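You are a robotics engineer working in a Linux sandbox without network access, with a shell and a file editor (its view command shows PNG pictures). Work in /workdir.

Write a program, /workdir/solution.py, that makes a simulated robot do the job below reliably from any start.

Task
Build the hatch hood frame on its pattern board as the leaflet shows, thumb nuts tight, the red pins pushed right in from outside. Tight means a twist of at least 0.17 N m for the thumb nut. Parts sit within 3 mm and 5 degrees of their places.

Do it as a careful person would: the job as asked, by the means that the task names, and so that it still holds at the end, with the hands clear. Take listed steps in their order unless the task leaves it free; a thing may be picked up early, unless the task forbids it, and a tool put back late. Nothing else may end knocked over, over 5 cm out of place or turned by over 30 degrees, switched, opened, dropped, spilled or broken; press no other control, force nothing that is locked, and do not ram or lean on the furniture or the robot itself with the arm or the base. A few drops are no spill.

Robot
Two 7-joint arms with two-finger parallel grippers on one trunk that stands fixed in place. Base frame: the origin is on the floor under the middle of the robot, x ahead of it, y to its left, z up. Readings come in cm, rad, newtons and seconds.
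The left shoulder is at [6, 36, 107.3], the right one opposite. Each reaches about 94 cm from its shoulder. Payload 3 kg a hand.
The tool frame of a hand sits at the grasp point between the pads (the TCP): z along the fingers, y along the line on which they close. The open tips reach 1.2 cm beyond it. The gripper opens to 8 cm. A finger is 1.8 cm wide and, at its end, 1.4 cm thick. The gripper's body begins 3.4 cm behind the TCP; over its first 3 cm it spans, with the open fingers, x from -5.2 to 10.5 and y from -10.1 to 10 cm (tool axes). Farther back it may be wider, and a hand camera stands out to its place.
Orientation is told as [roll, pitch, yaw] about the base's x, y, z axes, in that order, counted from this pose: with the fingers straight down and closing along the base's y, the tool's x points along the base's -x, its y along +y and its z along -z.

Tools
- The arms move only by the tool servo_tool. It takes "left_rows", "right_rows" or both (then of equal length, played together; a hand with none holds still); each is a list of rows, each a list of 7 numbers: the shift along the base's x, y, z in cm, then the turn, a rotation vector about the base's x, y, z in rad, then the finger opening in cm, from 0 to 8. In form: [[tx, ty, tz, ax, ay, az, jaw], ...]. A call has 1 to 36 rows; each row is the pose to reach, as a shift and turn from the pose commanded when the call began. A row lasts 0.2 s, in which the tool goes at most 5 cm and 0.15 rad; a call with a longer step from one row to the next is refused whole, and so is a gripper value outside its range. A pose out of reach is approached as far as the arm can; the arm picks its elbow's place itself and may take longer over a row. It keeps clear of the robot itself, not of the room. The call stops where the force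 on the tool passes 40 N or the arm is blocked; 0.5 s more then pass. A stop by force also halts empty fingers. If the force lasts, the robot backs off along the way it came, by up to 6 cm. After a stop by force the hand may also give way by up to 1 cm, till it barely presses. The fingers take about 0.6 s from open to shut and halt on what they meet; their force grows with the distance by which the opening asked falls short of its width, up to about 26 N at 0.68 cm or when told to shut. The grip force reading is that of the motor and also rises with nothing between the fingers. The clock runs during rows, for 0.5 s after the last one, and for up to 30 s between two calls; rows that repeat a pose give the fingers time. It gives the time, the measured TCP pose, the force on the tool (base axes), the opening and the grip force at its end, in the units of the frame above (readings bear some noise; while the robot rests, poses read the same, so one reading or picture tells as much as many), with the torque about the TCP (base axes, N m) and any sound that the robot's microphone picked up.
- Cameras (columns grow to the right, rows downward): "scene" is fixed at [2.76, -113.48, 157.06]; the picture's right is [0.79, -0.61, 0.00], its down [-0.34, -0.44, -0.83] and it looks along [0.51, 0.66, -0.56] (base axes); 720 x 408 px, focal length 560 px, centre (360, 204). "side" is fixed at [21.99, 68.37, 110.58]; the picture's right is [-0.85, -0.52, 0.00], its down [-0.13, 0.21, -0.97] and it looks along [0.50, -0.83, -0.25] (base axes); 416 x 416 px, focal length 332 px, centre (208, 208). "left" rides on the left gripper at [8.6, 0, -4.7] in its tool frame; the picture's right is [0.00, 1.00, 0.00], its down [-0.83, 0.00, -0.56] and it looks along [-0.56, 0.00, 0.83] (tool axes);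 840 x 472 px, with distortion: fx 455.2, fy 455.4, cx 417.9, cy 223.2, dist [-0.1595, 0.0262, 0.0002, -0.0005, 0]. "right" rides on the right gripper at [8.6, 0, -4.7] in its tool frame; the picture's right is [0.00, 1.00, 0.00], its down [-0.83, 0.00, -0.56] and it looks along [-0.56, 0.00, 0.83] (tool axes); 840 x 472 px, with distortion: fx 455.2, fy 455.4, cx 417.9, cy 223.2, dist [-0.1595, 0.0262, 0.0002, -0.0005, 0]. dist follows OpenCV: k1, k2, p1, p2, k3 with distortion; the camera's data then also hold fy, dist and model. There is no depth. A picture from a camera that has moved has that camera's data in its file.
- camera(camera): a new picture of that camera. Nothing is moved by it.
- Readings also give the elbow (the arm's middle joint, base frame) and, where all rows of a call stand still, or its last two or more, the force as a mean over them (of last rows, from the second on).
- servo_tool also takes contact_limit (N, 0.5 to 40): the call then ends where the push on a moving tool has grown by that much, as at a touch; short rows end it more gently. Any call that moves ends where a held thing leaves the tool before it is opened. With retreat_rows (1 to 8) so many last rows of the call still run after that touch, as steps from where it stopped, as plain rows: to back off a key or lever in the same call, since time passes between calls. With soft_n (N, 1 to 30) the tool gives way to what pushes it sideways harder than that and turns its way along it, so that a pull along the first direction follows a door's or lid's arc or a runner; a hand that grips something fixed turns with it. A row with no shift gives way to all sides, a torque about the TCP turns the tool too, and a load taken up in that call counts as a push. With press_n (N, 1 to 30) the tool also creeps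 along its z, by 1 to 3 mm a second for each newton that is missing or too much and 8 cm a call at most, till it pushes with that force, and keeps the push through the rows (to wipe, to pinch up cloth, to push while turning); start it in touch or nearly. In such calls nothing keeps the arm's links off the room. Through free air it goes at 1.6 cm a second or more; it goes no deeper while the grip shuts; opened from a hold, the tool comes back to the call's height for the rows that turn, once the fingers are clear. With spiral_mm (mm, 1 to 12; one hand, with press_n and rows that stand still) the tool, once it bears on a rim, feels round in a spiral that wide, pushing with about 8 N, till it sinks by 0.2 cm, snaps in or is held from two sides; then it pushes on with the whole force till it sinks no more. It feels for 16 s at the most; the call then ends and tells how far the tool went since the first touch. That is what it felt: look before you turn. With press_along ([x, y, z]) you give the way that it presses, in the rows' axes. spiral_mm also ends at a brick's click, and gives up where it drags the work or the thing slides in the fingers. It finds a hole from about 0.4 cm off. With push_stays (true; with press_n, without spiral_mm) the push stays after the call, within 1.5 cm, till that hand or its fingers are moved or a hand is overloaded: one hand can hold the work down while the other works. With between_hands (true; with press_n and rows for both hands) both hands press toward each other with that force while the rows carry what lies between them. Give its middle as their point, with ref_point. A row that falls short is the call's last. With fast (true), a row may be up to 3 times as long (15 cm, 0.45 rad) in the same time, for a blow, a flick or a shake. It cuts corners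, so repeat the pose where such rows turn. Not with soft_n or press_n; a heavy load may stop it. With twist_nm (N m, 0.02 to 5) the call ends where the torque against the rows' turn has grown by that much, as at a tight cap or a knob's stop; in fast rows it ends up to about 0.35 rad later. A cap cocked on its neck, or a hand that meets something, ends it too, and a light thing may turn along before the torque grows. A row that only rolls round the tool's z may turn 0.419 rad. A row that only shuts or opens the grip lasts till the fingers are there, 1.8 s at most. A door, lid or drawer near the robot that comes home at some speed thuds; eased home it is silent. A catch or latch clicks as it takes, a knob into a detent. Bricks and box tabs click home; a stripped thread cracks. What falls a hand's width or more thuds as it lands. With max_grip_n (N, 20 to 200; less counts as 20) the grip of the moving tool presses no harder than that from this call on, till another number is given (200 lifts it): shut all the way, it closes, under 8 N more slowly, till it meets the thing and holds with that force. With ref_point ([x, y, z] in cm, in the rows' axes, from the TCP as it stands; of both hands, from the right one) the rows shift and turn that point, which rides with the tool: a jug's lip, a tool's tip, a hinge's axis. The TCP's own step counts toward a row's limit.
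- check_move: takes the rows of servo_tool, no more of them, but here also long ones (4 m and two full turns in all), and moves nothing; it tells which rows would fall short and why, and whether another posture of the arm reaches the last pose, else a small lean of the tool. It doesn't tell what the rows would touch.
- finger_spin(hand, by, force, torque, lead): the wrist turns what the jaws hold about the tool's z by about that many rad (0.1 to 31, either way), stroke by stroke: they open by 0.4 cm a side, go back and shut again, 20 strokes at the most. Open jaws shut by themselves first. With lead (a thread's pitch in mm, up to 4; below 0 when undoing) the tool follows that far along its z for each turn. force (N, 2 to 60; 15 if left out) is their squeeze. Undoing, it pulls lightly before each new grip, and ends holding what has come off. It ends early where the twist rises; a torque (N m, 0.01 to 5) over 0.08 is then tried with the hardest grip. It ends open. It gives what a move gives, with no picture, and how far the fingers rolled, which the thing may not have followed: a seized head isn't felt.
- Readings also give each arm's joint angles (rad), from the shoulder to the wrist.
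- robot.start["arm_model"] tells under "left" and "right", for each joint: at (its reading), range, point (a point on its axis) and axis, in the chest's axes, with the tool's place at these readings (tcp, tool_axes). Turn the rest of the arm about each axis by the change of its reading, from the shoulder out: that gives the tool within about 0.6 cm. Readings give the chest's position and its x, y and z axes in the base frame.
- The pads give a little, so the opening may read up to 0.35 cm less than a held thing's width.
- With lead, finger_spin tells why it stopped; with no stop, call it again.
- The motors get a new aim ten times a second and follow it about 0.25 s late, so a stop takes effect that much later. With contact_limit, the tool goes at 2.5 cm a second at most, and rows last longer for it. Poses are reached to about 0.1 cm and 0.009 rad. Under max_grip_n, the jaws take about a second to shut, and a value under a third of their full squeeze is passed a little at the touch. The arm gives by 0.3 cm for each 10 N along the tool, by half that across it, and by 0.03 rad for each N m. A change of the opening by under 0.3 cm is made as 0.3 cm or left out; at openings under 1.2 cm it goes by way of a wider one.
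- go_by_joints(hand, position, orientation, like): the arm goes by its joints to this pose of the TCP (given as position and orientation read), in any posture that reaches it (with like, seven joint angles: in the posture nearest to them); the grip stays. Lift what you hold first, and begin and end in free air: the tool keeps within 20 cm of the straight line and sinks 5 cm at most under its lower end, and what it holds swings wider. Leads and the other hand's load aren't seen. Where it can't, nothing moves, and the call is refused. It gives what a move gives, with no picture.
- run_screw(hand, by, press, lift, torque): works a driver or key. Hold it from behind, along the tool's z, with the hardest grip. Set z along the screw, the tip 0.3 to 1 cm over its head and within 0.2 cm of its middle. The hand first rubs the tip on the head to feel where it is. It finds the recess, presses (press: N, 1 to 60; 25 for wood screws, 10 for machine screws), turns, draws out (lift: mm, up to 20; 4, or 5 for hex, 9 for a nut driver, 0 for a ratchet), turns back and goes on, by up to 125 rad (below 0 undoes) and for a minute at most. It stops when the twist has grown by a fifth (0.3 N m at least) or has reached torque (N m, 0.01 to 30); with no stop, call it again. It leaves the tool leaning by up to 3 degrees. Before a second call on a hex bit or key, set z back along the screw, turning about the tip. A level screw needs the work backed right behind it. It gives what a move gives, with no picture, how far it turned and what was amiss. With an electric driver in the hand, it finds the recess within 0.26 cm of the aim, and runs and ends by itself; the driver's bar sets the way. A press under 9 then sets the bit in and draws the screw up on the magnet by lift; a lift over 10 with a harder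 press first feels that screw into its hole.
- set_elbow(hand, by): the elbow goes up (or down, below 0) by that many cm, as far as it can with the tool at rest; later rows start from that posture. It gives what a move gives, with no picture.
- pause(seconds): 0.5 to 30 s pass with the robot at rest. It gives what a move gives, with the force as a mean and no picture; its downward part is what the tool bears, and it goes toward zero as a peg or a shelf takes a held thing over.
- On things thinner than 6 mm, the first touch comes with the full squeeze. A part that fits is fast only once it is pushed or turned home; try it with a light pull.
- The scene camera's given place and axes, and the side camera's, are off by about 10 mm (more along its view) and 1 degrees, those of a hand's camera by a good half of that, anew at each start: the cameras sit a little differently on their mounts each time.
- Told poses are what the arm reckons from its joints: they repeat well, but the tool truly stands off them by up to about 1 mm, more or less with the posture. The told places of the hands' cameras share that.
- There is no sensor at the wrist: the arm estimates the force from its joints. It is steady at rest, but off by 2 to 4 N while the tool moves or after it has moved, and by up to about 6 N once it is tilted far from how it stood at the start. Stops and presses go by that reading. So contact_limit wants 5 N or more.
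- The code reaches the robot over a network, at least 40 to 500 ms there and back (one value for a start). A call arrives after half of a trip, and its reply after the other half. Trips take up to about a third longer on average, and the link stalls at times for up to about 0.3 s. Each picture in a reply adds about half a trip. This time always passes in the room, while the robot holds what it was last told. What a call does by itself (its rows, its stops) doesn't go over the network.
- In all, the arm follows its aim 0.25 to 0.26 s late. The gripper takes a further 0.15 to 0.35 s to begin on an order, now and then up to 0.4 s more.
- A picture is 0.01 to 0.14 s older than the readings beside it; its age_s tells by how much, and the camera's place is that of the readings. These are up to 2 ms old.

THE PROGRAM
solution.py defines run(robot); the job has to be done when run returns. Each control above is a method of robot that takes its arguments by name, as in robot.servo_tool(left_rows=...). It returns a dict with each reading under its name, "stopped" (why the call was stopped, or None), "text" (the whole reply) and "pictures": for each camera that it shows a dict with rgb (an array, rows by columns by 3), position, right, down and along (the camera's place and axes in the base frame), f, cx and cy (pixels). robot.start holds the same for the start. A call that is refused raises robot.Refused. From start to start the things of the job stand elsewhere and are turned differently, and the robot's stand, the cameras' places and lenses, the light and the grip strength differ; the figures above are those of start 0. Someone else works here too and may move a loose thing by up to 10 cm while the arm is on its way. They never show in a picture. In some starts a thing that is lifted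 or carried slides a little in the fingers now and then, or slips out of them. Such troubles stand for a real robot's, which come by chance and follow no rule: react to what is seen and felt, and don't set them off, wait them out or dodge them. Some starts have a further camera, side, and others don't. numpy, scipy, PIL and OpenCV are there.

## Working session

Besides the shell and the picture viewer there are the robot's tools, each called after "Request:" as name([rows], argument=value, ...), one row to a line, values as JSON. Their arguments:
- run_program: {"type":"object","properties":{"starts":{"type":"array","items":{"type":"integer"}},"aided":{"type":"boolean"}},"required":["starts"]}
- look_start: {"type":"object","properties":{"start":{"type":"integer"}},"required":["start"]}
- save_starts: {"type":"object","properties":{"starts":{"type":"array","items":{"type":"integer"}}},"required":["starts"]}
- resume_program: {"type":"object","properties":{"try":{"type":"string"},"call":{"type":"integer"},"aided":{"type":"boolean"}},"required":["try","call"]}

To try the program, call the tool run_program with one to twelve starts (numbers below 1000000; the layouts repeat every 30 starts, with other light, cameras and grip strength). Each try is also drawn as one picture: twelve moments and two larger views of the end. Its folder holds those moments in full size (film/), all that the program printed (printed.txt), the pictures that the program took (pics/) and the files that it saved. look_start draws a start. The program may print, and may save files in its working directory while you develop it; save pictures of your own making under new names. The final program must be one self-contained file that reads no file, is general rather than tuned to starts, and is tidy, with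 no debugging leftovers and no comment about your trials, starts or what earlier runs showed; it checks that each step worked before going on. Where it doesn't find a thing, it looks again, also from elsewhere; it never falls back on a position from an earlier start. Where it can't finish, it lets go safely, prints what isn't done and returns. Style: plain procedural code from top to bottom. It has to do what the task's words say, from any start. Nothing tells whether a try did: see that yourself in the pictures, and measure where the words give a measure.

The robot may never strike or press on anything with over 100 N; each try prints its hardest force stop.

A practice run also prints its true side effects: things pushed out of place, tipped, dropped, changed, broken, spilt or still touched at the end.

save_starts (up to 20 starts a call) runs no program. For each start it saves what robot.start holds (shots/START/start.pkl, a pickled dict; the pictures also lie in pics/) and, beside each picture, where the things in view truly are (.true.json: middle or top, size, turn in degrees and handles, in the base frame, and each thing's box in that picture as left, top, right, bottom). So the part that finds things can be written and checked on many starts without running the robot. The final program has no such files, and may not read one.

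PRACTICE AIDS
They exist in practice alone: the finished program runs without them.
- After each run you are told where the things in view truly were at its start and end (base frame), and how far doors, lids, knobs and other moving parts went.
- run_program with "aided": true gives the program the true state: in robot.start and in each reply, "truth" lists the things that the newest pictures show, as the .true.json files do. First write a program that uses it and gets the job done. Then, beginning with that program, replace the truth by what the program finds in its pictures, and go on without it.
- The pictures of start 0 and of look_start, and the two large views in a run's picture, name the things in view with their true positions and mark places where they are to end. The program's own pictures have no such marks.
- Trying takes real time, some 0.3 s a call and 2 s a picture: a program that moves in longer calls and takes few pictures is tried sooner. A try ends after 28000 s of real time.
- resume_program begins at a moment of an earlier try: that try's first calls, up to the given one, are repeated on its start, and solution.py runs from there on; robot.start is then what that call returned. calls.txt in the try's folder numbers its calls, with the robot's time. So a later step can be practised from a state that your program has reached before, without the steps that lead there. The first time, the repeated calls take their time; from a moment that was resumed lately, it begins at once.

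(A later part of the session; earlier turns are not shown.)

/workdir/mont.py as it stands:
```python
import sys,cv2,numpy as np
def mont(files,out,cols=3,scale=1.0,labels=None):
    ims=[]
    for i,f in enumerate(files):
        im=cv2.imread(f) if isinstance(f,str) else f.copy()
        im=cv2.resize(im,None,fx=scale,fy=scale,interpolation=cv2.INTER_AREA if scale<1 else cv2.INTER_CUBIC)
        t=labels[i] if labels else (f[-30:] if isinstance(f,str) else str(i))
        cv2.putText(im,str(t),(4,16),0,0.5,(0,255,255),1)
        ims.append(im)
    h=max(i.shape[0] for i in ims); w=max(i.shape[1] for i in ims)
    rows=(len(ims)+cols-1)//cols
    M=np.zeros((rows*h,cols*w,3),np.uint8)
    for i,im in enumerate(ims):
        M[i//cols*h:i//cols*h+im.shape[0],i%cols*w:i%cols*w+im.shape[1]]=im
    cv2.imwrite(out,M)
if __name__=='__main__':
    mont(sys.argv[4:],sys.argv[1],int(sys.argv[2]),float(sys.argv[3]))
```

```bash
cd /workdir; ls -R runs/003_start0; cat runs/003_start0/calls.txt | cut -c1-200; head -c 3500 runs/003_start0/printed.txt
```

```text
runs/003_start0:
calls.txt
film
film.png
pics
printed.txt
solution.py

runs/003_start0/film:
00_0s.png
01_0s.png
02_5s.png
03_5s.png
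04_5s.png
05_5s.png
06_11s.png
07_11s.png
08_11s.png
09_11s.png
10_16s.png
11_16s.png

runs/003_start0/pics:
000_left.json
000_left.png
000_right.json
000_right.png
000_scene.json
000_scene.png
000_side.json
000_side.png
003_right.json
003_right.png
006_right.json
006_right.png
008_right.json
008_right.png
011_right.json
011_right.png
013_right.json
013_right.png
015_right.json
015_right.png
1 2.3 s servo_tool
2 4.9 s servo_tool
3 5.2 s camera
4 6.8 s servo_tool
5 7.1 s camera
6 8.7 s servo_tool
7 9.0 s camera
8 10.9 s servo_tool
9 11.2 s camera
10 12.8 s servo_tool
11 13.1 s camera
12 14.7 s servo_tool
13 14.9 s camera
14 15.4 s check_move
time_s: 2.3
left_position: [44.98, 25.01, 112.0]
left_orientation: [-0.004, -0.002, 0.0]
left_wrist_force: [-0.3, -0.1, 0.0]
left_ft_torque: [-0.04, -0.16, -0.06]
left_finger_gap: 8.0
left_grasp_force: 0.0
left_joint angles: [0.326, -0.476, -0.047, 2.424, -0.019, 1.19, 0.291]
left_elbow: [-0.7, 38.7, 139.2]
right_position: [45.91, -37.73, 108.73]
right_orientation: [0.0, 0.0, 0.0]
right_wrist_force: [-0.2, -0.5, -2.1]
right_ft_torque: [-0.03, 0.17, 0.16]
right_finger_gap: 8.0
right_grasp_force: 0.2
right_joint angles: [-0.045, -0.469, 0.002, 2.503, 0.002, 1.108, -0.045]
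right_elbow: [-0.91, -35.7, 139.21]
left joints allow a turn about the tool's z of: [4.887, -1.92]
chest position: [0.03, -0.01, 107.3]
chest axes: [[1.0, 0.0001, -0.0003], [-0.0001, 1.0, 0.0002], [0.0003, -0.0002, 1.0]]
['stopped', 'text', 'time_s', 'left_position', 'left_orientation', 'left_wrist_force', 'left_ft_torque', 'left_finger_gap', 'left_grasp_force', 'left_joint angles', 'left_elbow', 'right_position', 'right_orientation', 'right_wrist_force', 'right_ft_torque', 'right_finger_gap', 'right_grasp_force', 'right_joint angles', 'right_elbow', "left joints allow a turn about the tool's z of", 'chest position', 'chest axes', 'truth', 'pictures'] []
time_s: 4.9
left_position: [44.94, 24.98, 112.03]
left_orientation: [0.0, -0.001, 0.0]
left_wrist_force: [-0.5, 0.6, 0.4]
left_ft_torque: [0.1, 0.04, -0.02]
left_finger_gap: 8.0
left_grasp_force: 0.0
left_joint angles: [0.326, -0.475, -0.045, 2.423, -0.021, 1.192, 0.295]
left_elbow: [-0.6, 38.6, 139.21]
right_position: [69.97, -16.01, 110.04]
right_orientation: [-0.002, 0.002, 0.0]
right_wrist_force: [0.0, 0.3, 0.1]
right_ft_torque: [0.04, 0.07, 0.11]
right_finger_gap: 8.0
right_grasp_force: 0.0
right_joint angles: [0.141, 0.377, 0.197, 1.489, -0.077, 1.286, 0.347]
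right_elbow: [24.69, -31.71, 133.69]
right joints allow a turn about the tool's z of: [1.745, -4.189]
chest position: [-0.02, -0.0, 107.3]
chest axes: [[1.0, 0.0, 0.0002], [0.0, 1.0, 0.0001], [-0.0002, -0.0001, 1.0]]
['stopped', 'text', 'time_s', 'left_position', 'left_orientation', 'left_wrist_force', 'left_ft_torque', 'left_finger_gap', 'left_grasp_force', 'left_joint angles', 'left_elbow', 'right_position', 'right_orientation', 'right_wrist_force', 'right_ft_torque', 'right_finger_gap', 'right_grasp_force', 'right_joint angles', 'right_elbow', "right joints allow a turn about the tool's z of", 'chest position', 'chest axes', 'truth', 'pictures'] []
time_s: 6.8
left_position: [44.97, 24.98, 111.99]
left_orientation: [0.0, 0.0, 0.0]
left_wrist_force: [-0.7, 1.4, 0.3]
left_ft_torque: [-0.08, 0.02, 0.0]
left_finger_gap: 8.0
left_grasp_force: 0.0
left_joint angles: [0.326, -0.473, -0.044, 2.423, -0.021, 1.192, 0.295]
left_elbow: [-0.6, 38.6, 139.21]
right_position: [79.97, -15.93, 111.97]
right_orientation: [0.002, -0.297, 0.002]
right_wrist_force: [-0.1, 1.7, -1.1]
right_ft_torque: [-0.08, 0.17, 0.07]
right_finger_gap: 8.0
right_grasp_force: 0.0
right_joint angles: [0.169, 0.534, 0.154, 1.278, -0.185, 1.054, 0.36]
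right_elbow: [28.6, -30.79, 130.32]
right joints allow a turn about the tool's z of: [1.745, -4.189]
chest position: [0.01, 0.01, 107.3]
chest axes: [[1.0, 0.0001, 0.0], [-0.0001, 1.0, 0.0], [0.0, 0.0, 1.0]]
['stopped', 'text', 'time_s', 'left_position', 'left_orientation', 'left_wrist_force', 'left_ft_torque', 'left_finger_gap', 'left_grasp_force', 'left_joint angles', 'left_elbow', 'right_position', 'right_orientation', 'right_wrist_force', 'right_f
```

View /workdir/runs/003_start0/film.png

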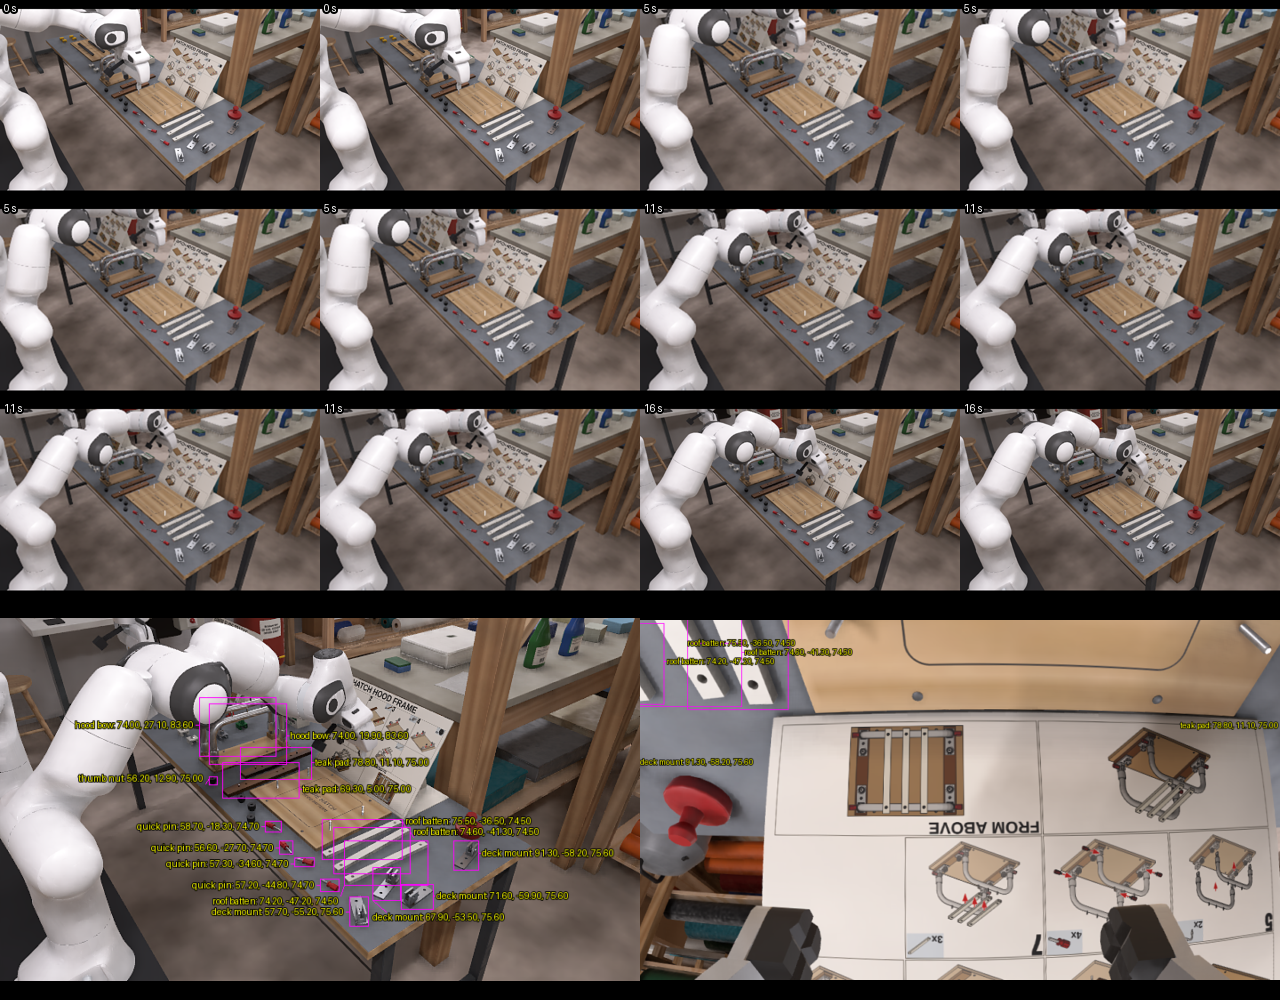

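```bash
cd /workdir; python3 - <<'E'
import cv2
from mont import mont
ims=[cv2.rotate(cv2.imread(f'runs/003_start0/pics/{n}_right.png'),cv2.ROTATE_180) for n in ['008','011','013','015']]
mont(ims,'tmp/a.jpg',2,1.15)
E
```

```text
(no output)
```

View /workdir/tmp/a.jpg

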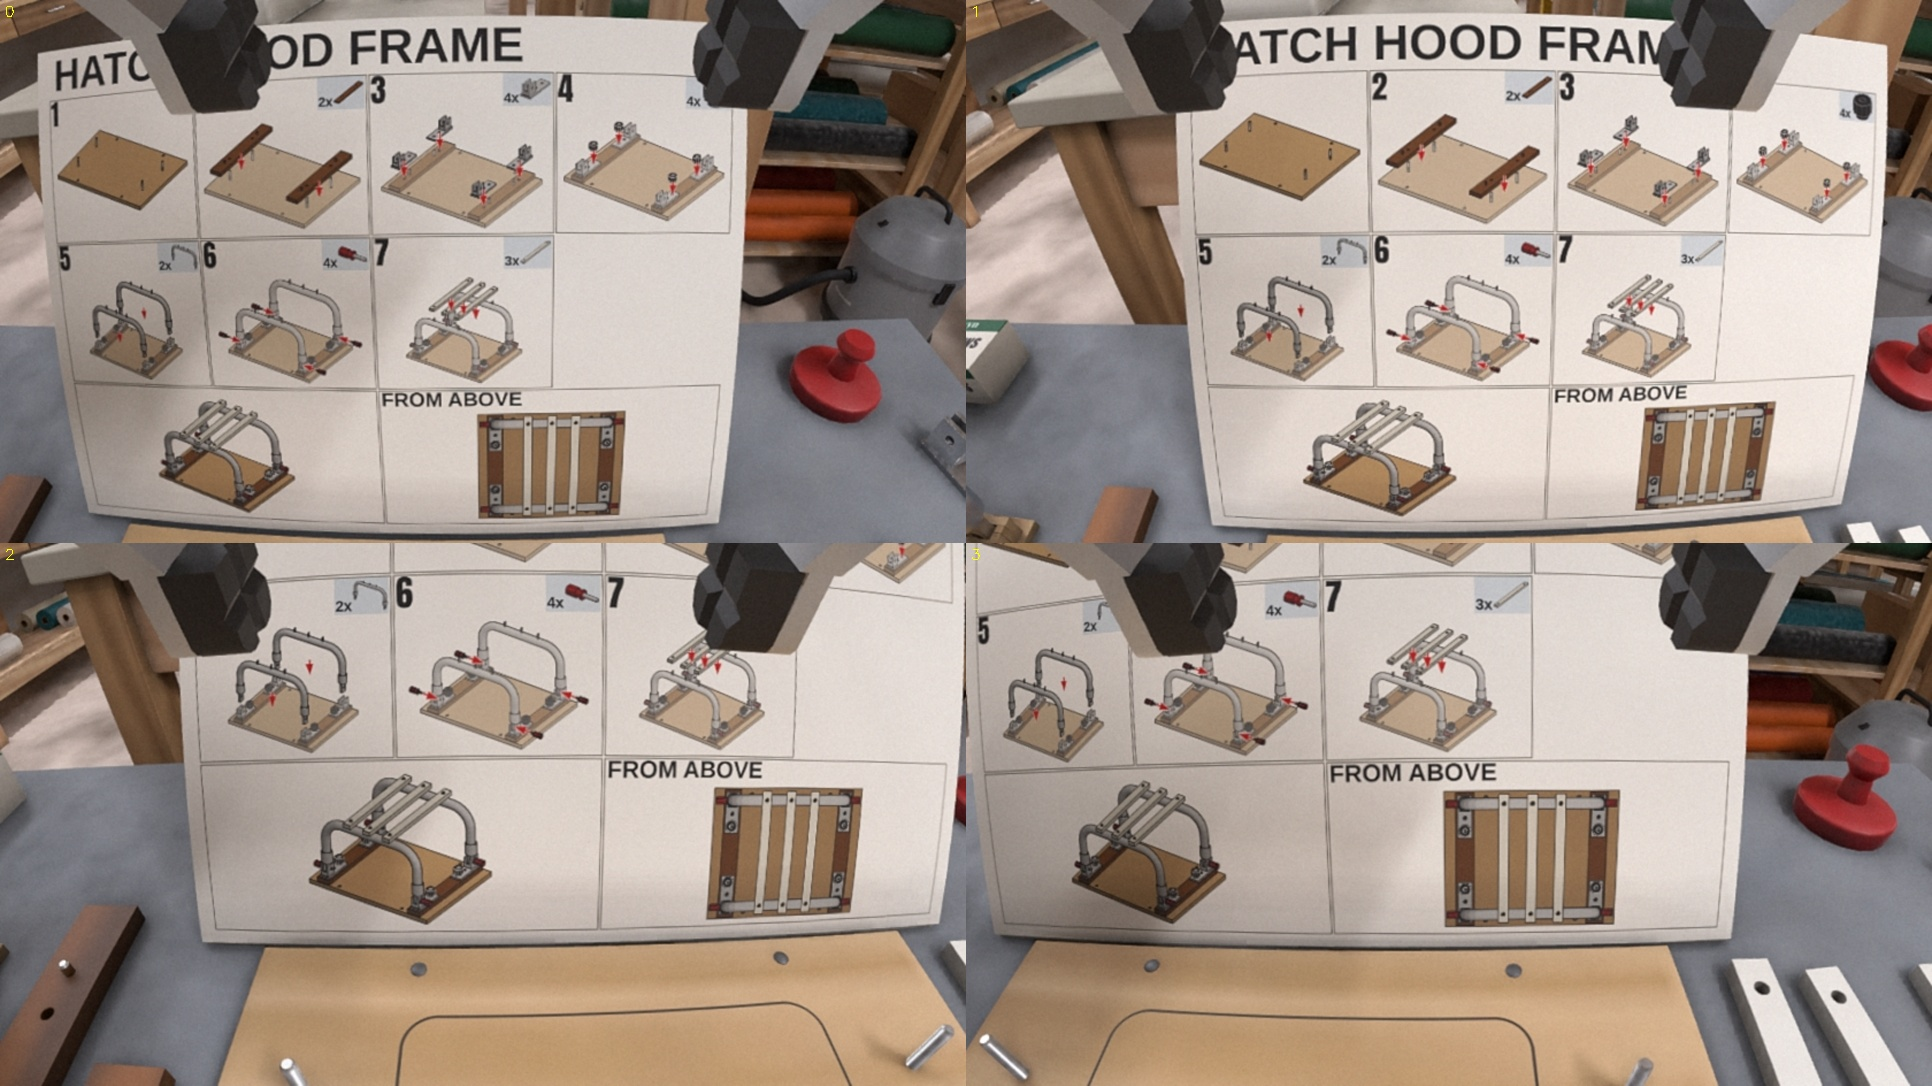

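```bash
cd /workdir; cat > devlib.py <<'E'
import numpy as np, pickle, cv2
from scipy.spatial.transform import Rotation as Rot
R0=np.diag([-1.,1,-1])
CAMP=np.array([8.6,0,-4.7]); CAMA=np.array([-0.5644,0,0.8255])
st={}
LOG=[]
def ori(rpy): return Rot.from_euler('xyz',rpy).as_matrix()@R0
def pose(h):
    r=st['r']; return np.array(r[h+'_position']), ori(r[h+'_orientation'])
def go(h,p,Rb,jaw=8,**kw):
    if np.shape(Rb)==(3,): Rb=ori(Rb)
    p0,Ra=pose(h)
    d=np.array(p)-p0; w=Rot.from_matrix(Rb@Ra.T).as_rotvec()
    n=int(max(np.linalg.norm(d)/kw.pop('step',4),np.linalg.norm(w)/0.13))+1
    rows=[list(d*(i+1)/n)+list(w*(i+1)/n)+[jaw] for i in range(n)]
    rows+=[rows[-1]]*2
    r=st['robot'].servo_tool(**{h+'_rows':rows[:36]},**kw); st['r']=r
    p1,R1=pose(h)
    print(h,np.round(p,2),'err',np.round(p1-p,2),np.round(Rot.from_matrix(R1@Rb.T).as_rotvec(),3),r['stopped'],'F',r[h+'_wrist_force'],'gap',r[h+'_finger_gap'])
    return r
def snap(h,tag=''):
    r=st['robot'].camera(camera=h); st['r']={**st['r'],**r}
    LOG.append((h,tag,{k:v for k,v in r.items() if k!='pictures'},r['pictures'][h]))
    return r['pictures'][h]
def look(h,t,rpy,d,tag=''):
    R=ori(rpy); c=np.array(t)-R@CAMA*d
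    go(h,c-R@CAMP,R); return snap(h,tag)
def begin(robot):
    st['robot']=robot; st['r']=robot.start
def end():
    pickle.dump(LOG,open('log.pkl','wb'))
E
cat devlib.py > solution.py; cat >> solution.py <<'E'
def run(robot):
    begin(robot)
    go('left',[45,30,112],[0,0,0])
    B=[73,-16,75]
    for rpy,d in [([0,0.5,0],36),([0,0,0],34),([0,0.1,0.8],34),([0,0.1,1.57],34),([0.3,0.3,0],34),([0,0.1,-0.8],34),([0,0.1,-1.5],34),([-0.3,0.3,0],34)]:
        look('right',B,rpy,d,'board')
    for t in [[67,-29,76.5],[79,-29,76.5]]:
        look('right',t,[0,0,0],16,'stud')
    look('right',[67,-3,76.5],[0,0,0],16,'stud')
    look('right',[58.7,-18.3,75],[0,0,0],16,'pin')
    look('right',[58.7,-18.3,75],[0,0.4,0],14,'pin')
    look('right',[56.6,-27.7,75],[0,0,1.0],15,'pin')
    look('right',[58.5,-6,75],[0,0,0],15,'nut')
    look('right',[58.5,-6,75],[0,0.4,0],14,'nut')
    for rpy,d in [([0,0,0],25),([0,0.4,0],15),([0,0,0],16),([0,-0.4,0],18),([0,0,1.05],16),([0,-0.2,2.0],17),([0,0,1.05],25),([0,0,-0.5],16),([0,0,-1.5],16)]:
        look('right',[57.7,-55.2,75.5],rpy,d,'mount')
    look('right',[75,-41.3,75],[0,0.3,0],25,'batten')
    look('right',[64,-41.3,75],[0,0,0],15,'batten')
    look('right',[74,-41.3,75],[0,0,1.5],25,'batten')
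    go('right',[50,-40,108],[0,0,0])
    go('left',[62,5,106],[0,0,0])
    look('left',[69.3,5,75],[0,0.3,0],28,'pad')
    look('left',[62,5,75],[0,0,0],16,'pad')
    go('left',[62,5,106],[0,0,0])
    look('left',[74,23,85],[0,0,0],36,'bow')
    look('left',[60,23,78],[0,0,0],24,'bow')
    look('left',[60,23,78],[0,-0.5,0],20,'bow')
    go('left',[55,23,106],[0,0,0])
    look('left',[74,23,88],[0,0,-1.57],27,'bow')
    look('left',[72,27,83],[0,-0.5,-1.57],30,'bow')
    look('left',[62,27,78],[0,-0.4,-1.57],22,'bow')
    go('left',[62,40,108],[0,0,-1.57])
    go('left',[50,20,108],[0,0,0])
    go('right',[55,-15,100],[0,0,0])
    look('left',[52,-15,105],[0,-0.9,-1.57],35,'hand')
    go('right',[55,-15,100],[0,0,0.8]); snap('left','hand')
    go('right',[55,-15,100],[0,0,1.57]); snap('left','hand')
    go('right',[55,-15,100],[0,0,0]);go('right',[55,-15,100],[0,0,-1.4],0); snap('left','hand'); snap('right','shut')
    end()
E
```

```text
(no output)
```

Request:
run_program(starts=[0])

```text
start 0: the program ran to its end; ended at 153 s after 90 calls; force stops 0; side effects: none; picture: runs/004_start0/film.png
truly, at the start (base frame, cm): teak pad middle [69.3, 5.0, 75.0], turned -88.0 degrees; teak pad middle [78.8, 11.1, 75.0], turned -88.0 degrees; deck mount middle [67.9, -53.5, 75.6], turned -71.0 degrees; quick pin middle [58.7, -18.3, 74.7], turned -167.0 degrees; deck mount middle [71.6, -59.9, 75.6], turned 94.0 degrees; quick pin middle [56.6, -27.7, 74.7], turned 175.0 degrees; deck mount middle [91.3, -58.2, 75.6], turned -77.0 degrees; quick pin middle [57.3, -34.6, 74.7], turned -150.0 degrees; deck mount middle [57.7, -55.2, 75.6], turned 150.0 degrees; quick pin middle [57.2, -44.8, 74.7], turned -167.0 degrees; hood bow middle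 [74.0, 27.1, 83.6], turned 0.0 degrees; hood bow middle [74.0, 19.9, 83.6], turned 0.0 degrees; roof batten middle [75.5, -36.5, 74.5], turned -93.0 degrees; roof batten middle [74.6, -41.3, 74.5], turned -88.0 degrees; roof batten middle [74.2, -47.2, 74.5], turned -93.0 degrees; thumb nut middle [56.2, 12.9, 75.0], turned -107.0 degrees
truly, at the end (base frame, cm): teak pad middle [69.3, 5.0, 75.0], turned -88.0 degrees; teak pad middle [78.8, 11.1, 75.0], turned -88.0 degrees; deck mount middle [67.9, -53.5, 75.6], turned -71.0 degrees; quick pin middle [58.7, -18.3, 74.7], turned -167.0 degrees; deck mount middle [71.6, -59.9, 75.6], turned 94.0 degrees; quick pin middle [56.6, -27.7, 74.7], turned 175.0 degrees; deck mount middle [91.3, -58.2, 75.6], turned -77.0 degrees; quick pin middle [57.3, -34.6, 74.7], turned -150.0 degrees; deck mount middle [57.7, -55.2, 75.6], turned 150.0 degrees; quick pin middle [57.2, -44.8, 74.7], turned -167.0 degrees; hood bow middle [74.0, 27.1, 83.6], turned 0.0 degrees; hood bow middle [74.0, 19.9, 83.6], turned 0.0 degrees; roof batten middle [75.5, -36.5, 74.5], turned -93.0 degrees; roof batten middle [74.6, -41.3, 74.5], turned -88.0 degrees; roof batten middle [74.2, -47.2, 74.5], turned -93.0 degrees; thumb nut middle [56.2, 12.9, 75.0], turned -107.0 degrees
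02 -0.06 -0.06] [-0.    -0.002 -0.001] None F [-0.6, 0.3, -0.9] gap 8.0
right [ 57.67 -54.77  84.01] err [ 0.06  0.01 -0.02] [ 0.005 -0.002 -0.001] None F [0.0, 0.2, -1.2] gap 8.0
right [ 74.45 -41.3   91.85] err [-0.13  0.01  0.03] [-0.     0.002  0.004] None F [-0.7, 0.6, 0.0] gap 8.0
right [ 64.13 -41.3   82.68] err [ 0.02 -0.03 -0.01] [ 0.004 -0.004  0.002] None F [0.0, 0.6, -0.7] gap 8.0
right [ 73.61 -46.8   90.94] err [ 0.1   0.06 -0.04] [ 0.001 -0.002 -0.003] None F [-0.7, 0.1, -2.3] gap 8.0
right [ 50 -40 108] err [-0.02  0.01  0.06] [ 0.002 -0.002 -0.002] None F [-0.9, 0.1, -1.2] gap 8.0
left [ 62   5 106] err [ 0.01  0.   -0.03] [0. 0. 0.] None F [-1.3, 0.5, -0.2] gap 8.0
left [67.86  5.   94.72] err [ 0.02  0.04 -0.03] [-0.    -0.001 -0.002] None F [-0.3, 1.0, -1.0] gap 8.0
left [61.57  5.   83.51] err [0.   0.02 0.12] [-0.005 -0.     0.002] None F [-0.2, 0.4, -0.5] gap 8.0
left [ 62   5 106] err [-0.05  0.   -0.04] [ 0.005 -0.004  0.   ] None F [-1.2, 0.2, 0.5] gap 8.0
left [ 62.28  23.   110.02] err [ 0.04 -0.04 -0.05] [0.    0.004 0.   ] None F [-0.4, 0.2, -0.7] gap 8.0
left [55.05 23.   93.11] err [ 0.03 -0.05  0.1 ] [0.    0.004 0.   ] None F [-0.4, 1.4, 1.0] gap 8.0
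left [51.98 23.   87.08] err [ 0.05  0.02 -0.08] [-0.004 -0.003 -0.002] None F [-0.3, 1.2, 0.3] gap 8.0
left [ 55  23 106] err [-0.12 -0.02  0.07] [ 0.    -0.002  0.   ] None F [0.0, 0.1, 0.1] gap 8.0
left [ 73.99  29.64 105.59] err [ 0.07  0.02 -0.09] [ 0.007 -0.002  0.001] None F [-1.0, 1.2, 0.7] gap 8.0
left [71.99 43.93 96.61] err [-0.02  0.01 -0.  ] [-0.008 -0.002  0.004] None F [0.0, -0.1, 1.9] gap 8.0
left [61.99 35.76 88.91] err [-0.01 -0.03  0.05] [ 0.001 -0.002 -0.001] None F [0.1, 0.3, 0.8] gap 8.0
left [ 62  40 108] err [ 0.03 -0.03  0.  ] [ 0.002  0.003 -0.001] None F [-0.1, 0.2, -0.1] gap 8.0
left [ 50  20 108] err [0.02 0.09 0.01] [0. 0. 0.] None F [-0.7, -0.1, -0.9] gap 8.0
right [ 55 -15 100] err [ 0.    0.03 -0.09] [-0.002  0.002 -0.003] None F [0.7, -0.1, -1.2] gap 8.0
left [ 51.98  10.88 111.3 ] err [-0.01 -0.04 -0.09] [0.003 0.003 0.002] None F [1.1, 0.6, 2.3] gap 8.0
right [ 55 -15 100] err [ 0.08 -0.01  0.03] [-0.003  0.003 -0.002] None F [-1.0, 1.8, -1.5] gap 8.0
right [ 55 -15 100] err [-0.05  0.    0.01] [0.004 0.    0.002] None F [0.1, 0.8, -1.7] gap 8.0
right [ 55 -15 100] err [-0.04  0.   -0.01] [-0.003  0.     0.   ] None F [-0.1, 1.1, 0.0] gap 8.0
right [ 55 -15 100] err [ 0.02 -0.02  0.03] [ 0.001 -0.005  0.004] None F [-1.8, 0.4, -0.9] gap 0.0
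```

```bash
cd /workdir; ls runs/004_start0; python3 - <<'E'
import pickle,numpy as np,cv2
from devlib import *
from mont import mont
L=pickle.load(open('runs/004_start0/log.pkl','rb'))
for i,(h,tag,r,p) in enumerate(L):
    R=ori(r[h+'_orientation']); t=np.array(r[h+'_position'])
    if i%3==0: print(i,h,tag,(R.T@(p['position']-t)).round(2),(R.T@p['along']).round(4),(R.T@p['right']).round(4),p['age_s'])
ims=[cv2.cvtColor(p['rgb'],cv2.COLOR_RGB2BGR) for h,t,r,p in L]
mont(ims[16:25],'tmp/a.jpg',3,0.78,labels=list(range(16,25)))
mont(ims[-5:]+[ims[0]],'tmp/b.jpg',3,0.78)
print([(i,l[1]) for i,l in enumerate(L)])
E
```

```text
calls.txt
film
film.png
log.pkl
pics
printed.txt
solution.pyTraceback (most recent call last):
  File "<stdin>", line 6, in <module>
KeyError: 'right_orientation'
```

View /workdir/tmp/a.jpg

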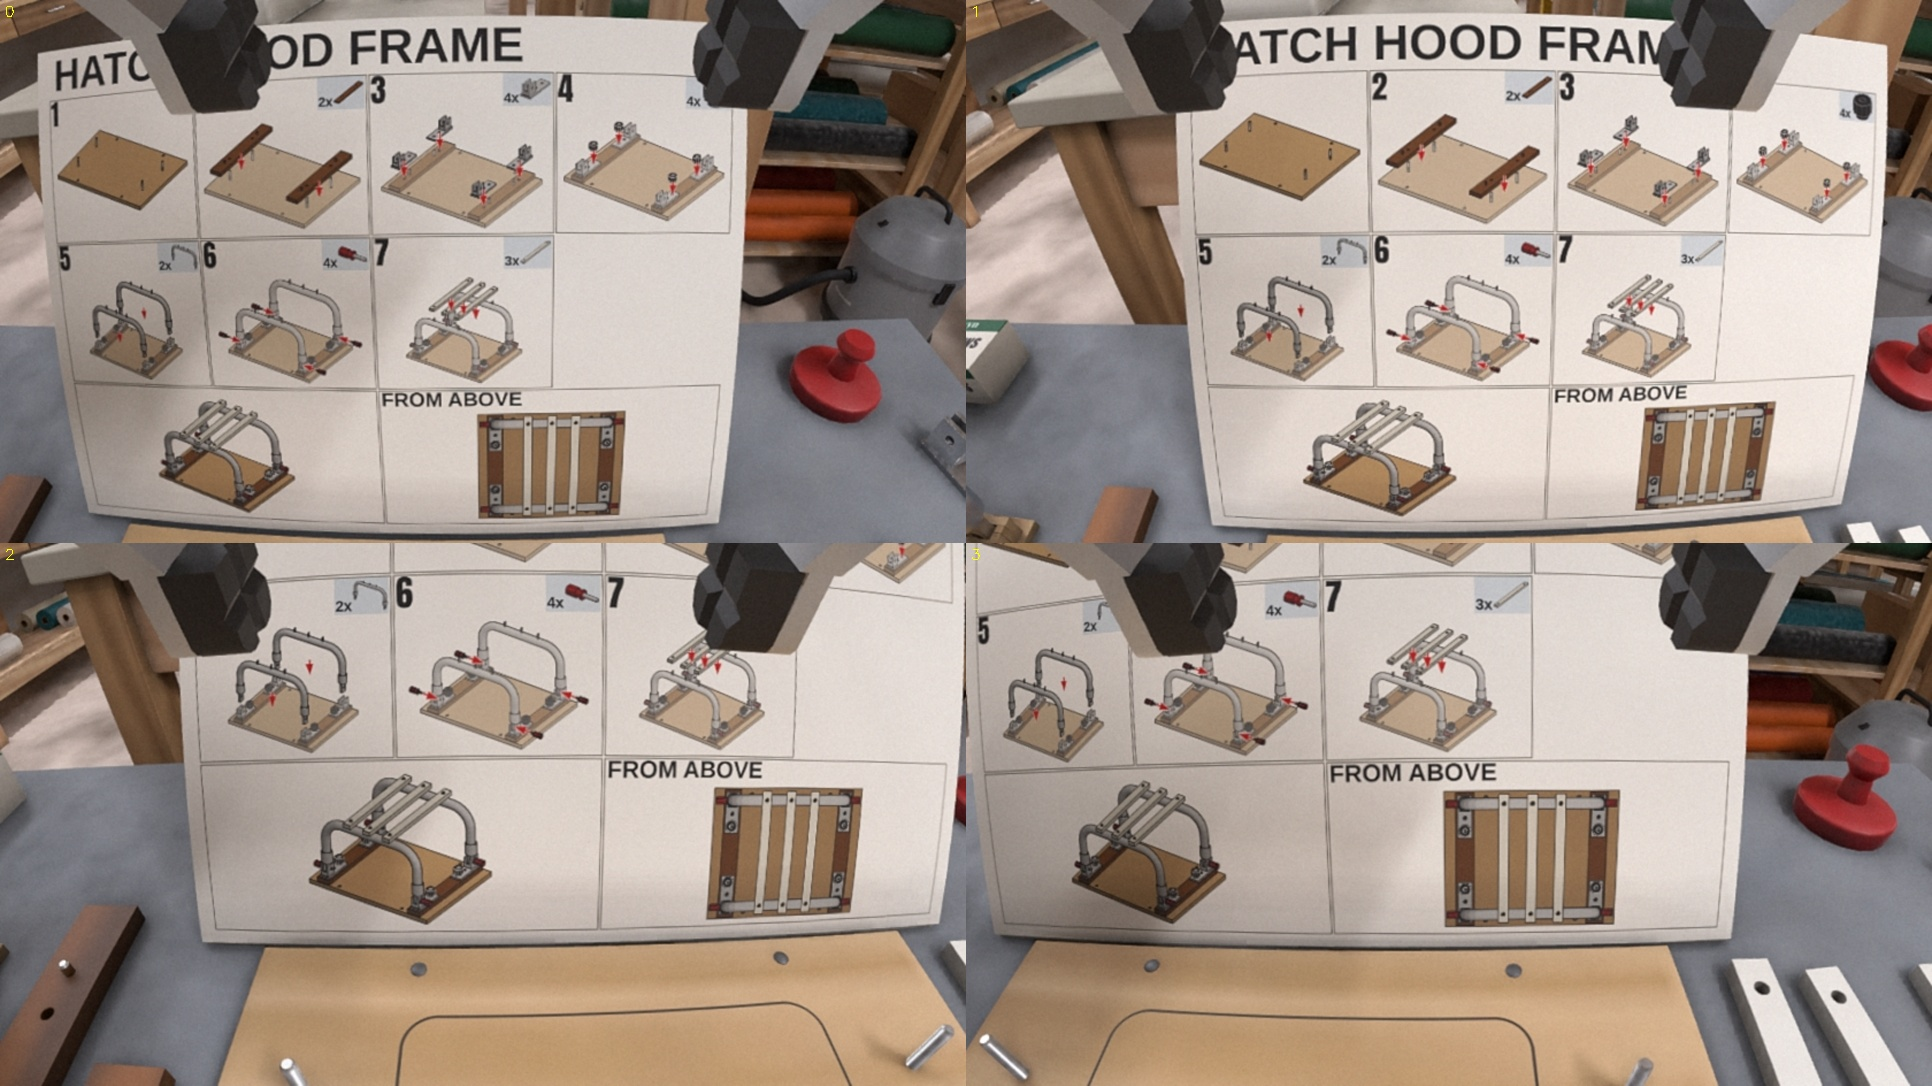

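View /workdir/tmp/b.jpg

```text
The path /workdir/tmp/b.jpg does not exist. Please provide a valid path.
```

```bash
cd /workdir; python3 - <<'E'
import pickle,numpy as np,cv2,re
from devlib import *
from mont import mont
L=pickle.load(open('runs/004_start0/log.pkl','rb'))
print(L[0][2])
ims=[cv2.cvtColor(p['rgb'],cv2.COLOR_RGB2BGR) for h,t,r,p in L]
mont(ims[16:25],'tmp/a.jpg',3,0.78,labels=list(range(16,25)))
mont(ims[-5:]+[ims[0]],'tmp/b.jpg',3,0.78)
print([(i,l[1]) for i,l in enumerate(L)])
E
head -14 runs/004_start0/printed.txt
```

```text
{'stopped': None, 'text': 'taken', 'taken': ''}
[(0, 'board'), (1, 'board'), (2, 'board'), (3, 'board'), (4, 'board'), (5, 'board'), (6, 'board'), (7, 'board'), (8, 'stud'), (9, 'stud'), (10, 'stud'), (11, 'pin'), (12, 'pin'), (13, 'pin'), (14, 'nut'), (15, 'nut'), (16, 'mount'), (17, 'mount'), (18, 'mount'), (19, 'mount'), (20, 'mount'), (21, 'mount'), (22, 'mount'), (23, 'mount'), (24, 'mount'), (25, 'batten'), (26, 'batten'), (27, 'batten'), (28, 'pad'), (29, 'pad'), (30, 'bow'), (31, 'bow'), (32, 'bow'), (33, 'bow'), (34, 'bow'), (35, 'bow'), (36, 'hand'), (37, 'hand'), (38, 'hand'), (39, 'hand'), (40, 'shut')]
left [ 45  30 112] err [-0.04  0.   -0.04] [0. 0. 0.] None F [-0.6, -0.2, 0.3] gap 8.0
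right [ 74.71 -16.   102.57] err [-2.44 -1.86  0.55] [-0.003 -0.044 -0.004] None F [0.5, 0.7, 0.3] gap 8.0
right [ 62.41 -16.    98.37] err [-0.05 -0.06 -0.05] [0.004 0.    0.007] None F [-0.7, 0.5, -2.2] gap 8.0
right [ 67.28 -21.89  99.31] err [0.02 0.04 0.03] [-0.006 -0.004 -0.003] None F [-0.2, 0.0, -0.3] gap 8.0
right [ 72.99 -24.2   99.31] err [ 0.02  0.01 -0.03] [ 0.001  0.004 -0.001] None F [-0.9, 0.7, -1.3] gap 8.0
right [ 69.48 -22.91  99.46] err [ 0.03 -0.01  0.04] [ 0.     0.    -0.002] None F [0.6, 0.9, -0.4] gap 8.0
right [ 67.28 -10.11  99.31] err [-0.02 -0.02 -0.03] [0.002 0.002 0.   ] None F [-0.3, 0.6, -0.1] gap 8.0
right [72.42 -7.82 99.31] err [-0.03  0.08 -0.05] [0.003 0.002 0.003] None F [-1.1, 1.1, -0.7] gap 8.0
right [69.48 -9.09 99.46] err [0.01 0.01 0.03] [ 0.002 -0.003  0.002] None F [0.3, -0.3, 2.1] gap 8.0
right [ 66.57 -29.    85.01] err [ 0.02 -0.12  0.04] [ 0.     0.004 -0.005] None F [-0.3, 0.0, -2.8] gap 8.0
right [ 78.57 -29.    85.01] err [-0.04  0.08 -0.08] [ 0.    -0.005  0.005] None F [-0.5, 1.9, -0.9] gap 8.0
right [66.57 -3.   85.01] err [ 0.03 -0.02  0.06] [-0.002  0.001 -0.004] None F [-0.4, 0.8, -2.0] gap 8.0
right [ 58.27 -18.3   83.51] err [-0.04  0.02  0.03] [ 0.002 -0.002  0.007] None F [0.3, 2.4, -1.6] gap 8.0
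right [ 62.01 -18.3   81.04] err [-0.03 -0.03 -0.03] [ 0.     0.003 -0.005] None F [-0.5, 0.4, 0.3] gap 8.0
```

View /workdir/tmp/a.jpg

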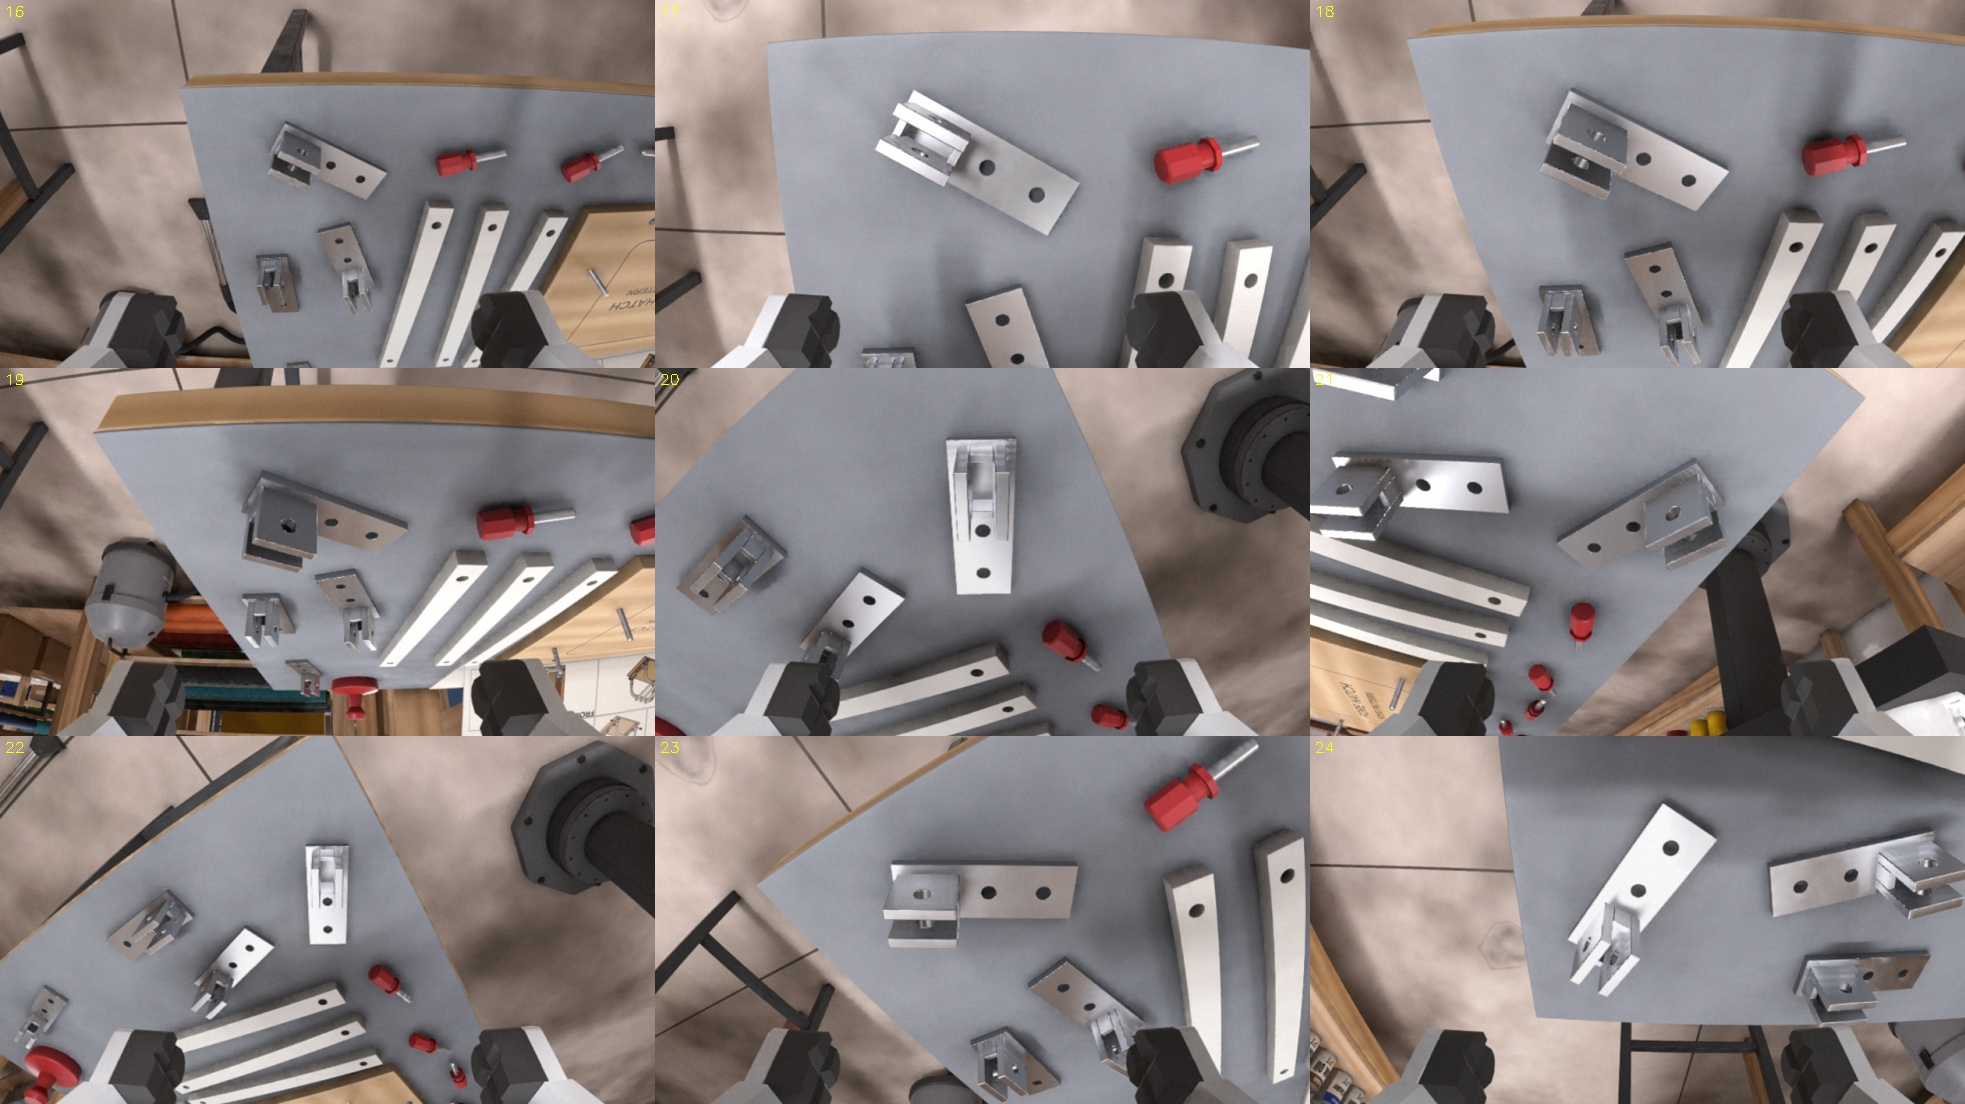

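View /workdir/tmp/b.jpg

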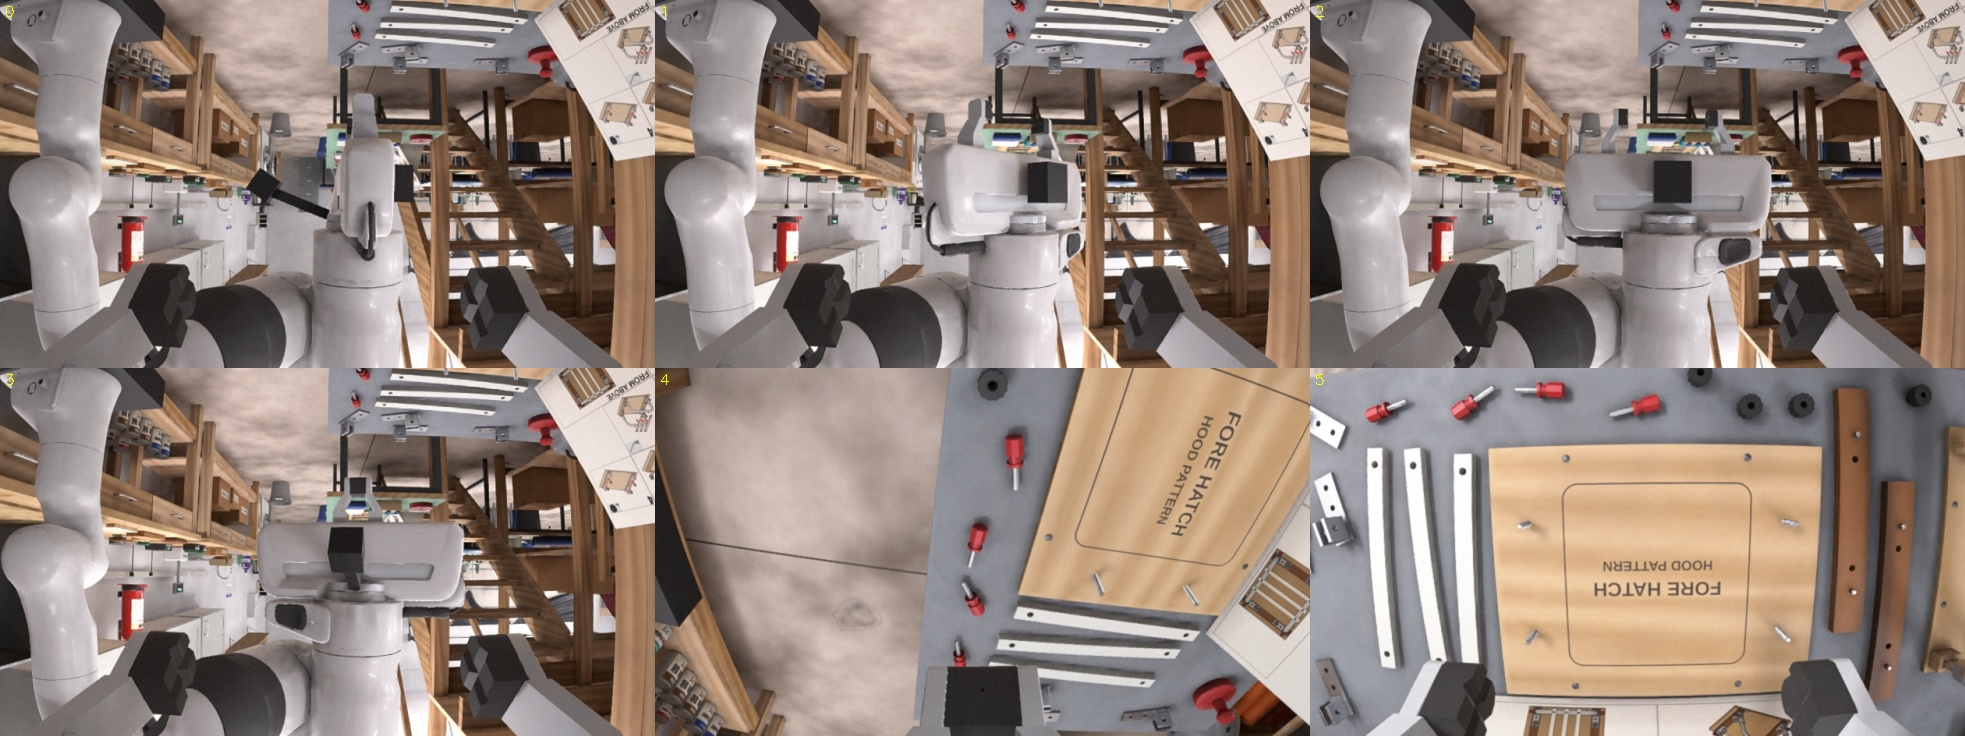

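```bash
cd /workdir; python3 - <<'E'
import pickle,numpy as np,cv2,re
from devlib import *
from mont import mont
L=pickle.load(open('runs/004_start0/log.pkl','rb'))
ims=[cv2.cvtColor(p['rgb'],cv2.COLOR_RGB2BGR) for h,t,r,p in L]
idx=[31,32,33,34,35,29]
mont([ims[i] for i in idx],'tmp/a.jpg',2,1.0,labels=idx)
idx=[8,11,12,14,15,26]
mont([cv2.resize(ims[i][100:350,270:570],None,fx=2,fy=2,interpolation=cv2.INTER_CUBIC) for i in idx],'tmp/b.jpg',3,1.0,labels=idx)
E
```

```text
(no output)
```

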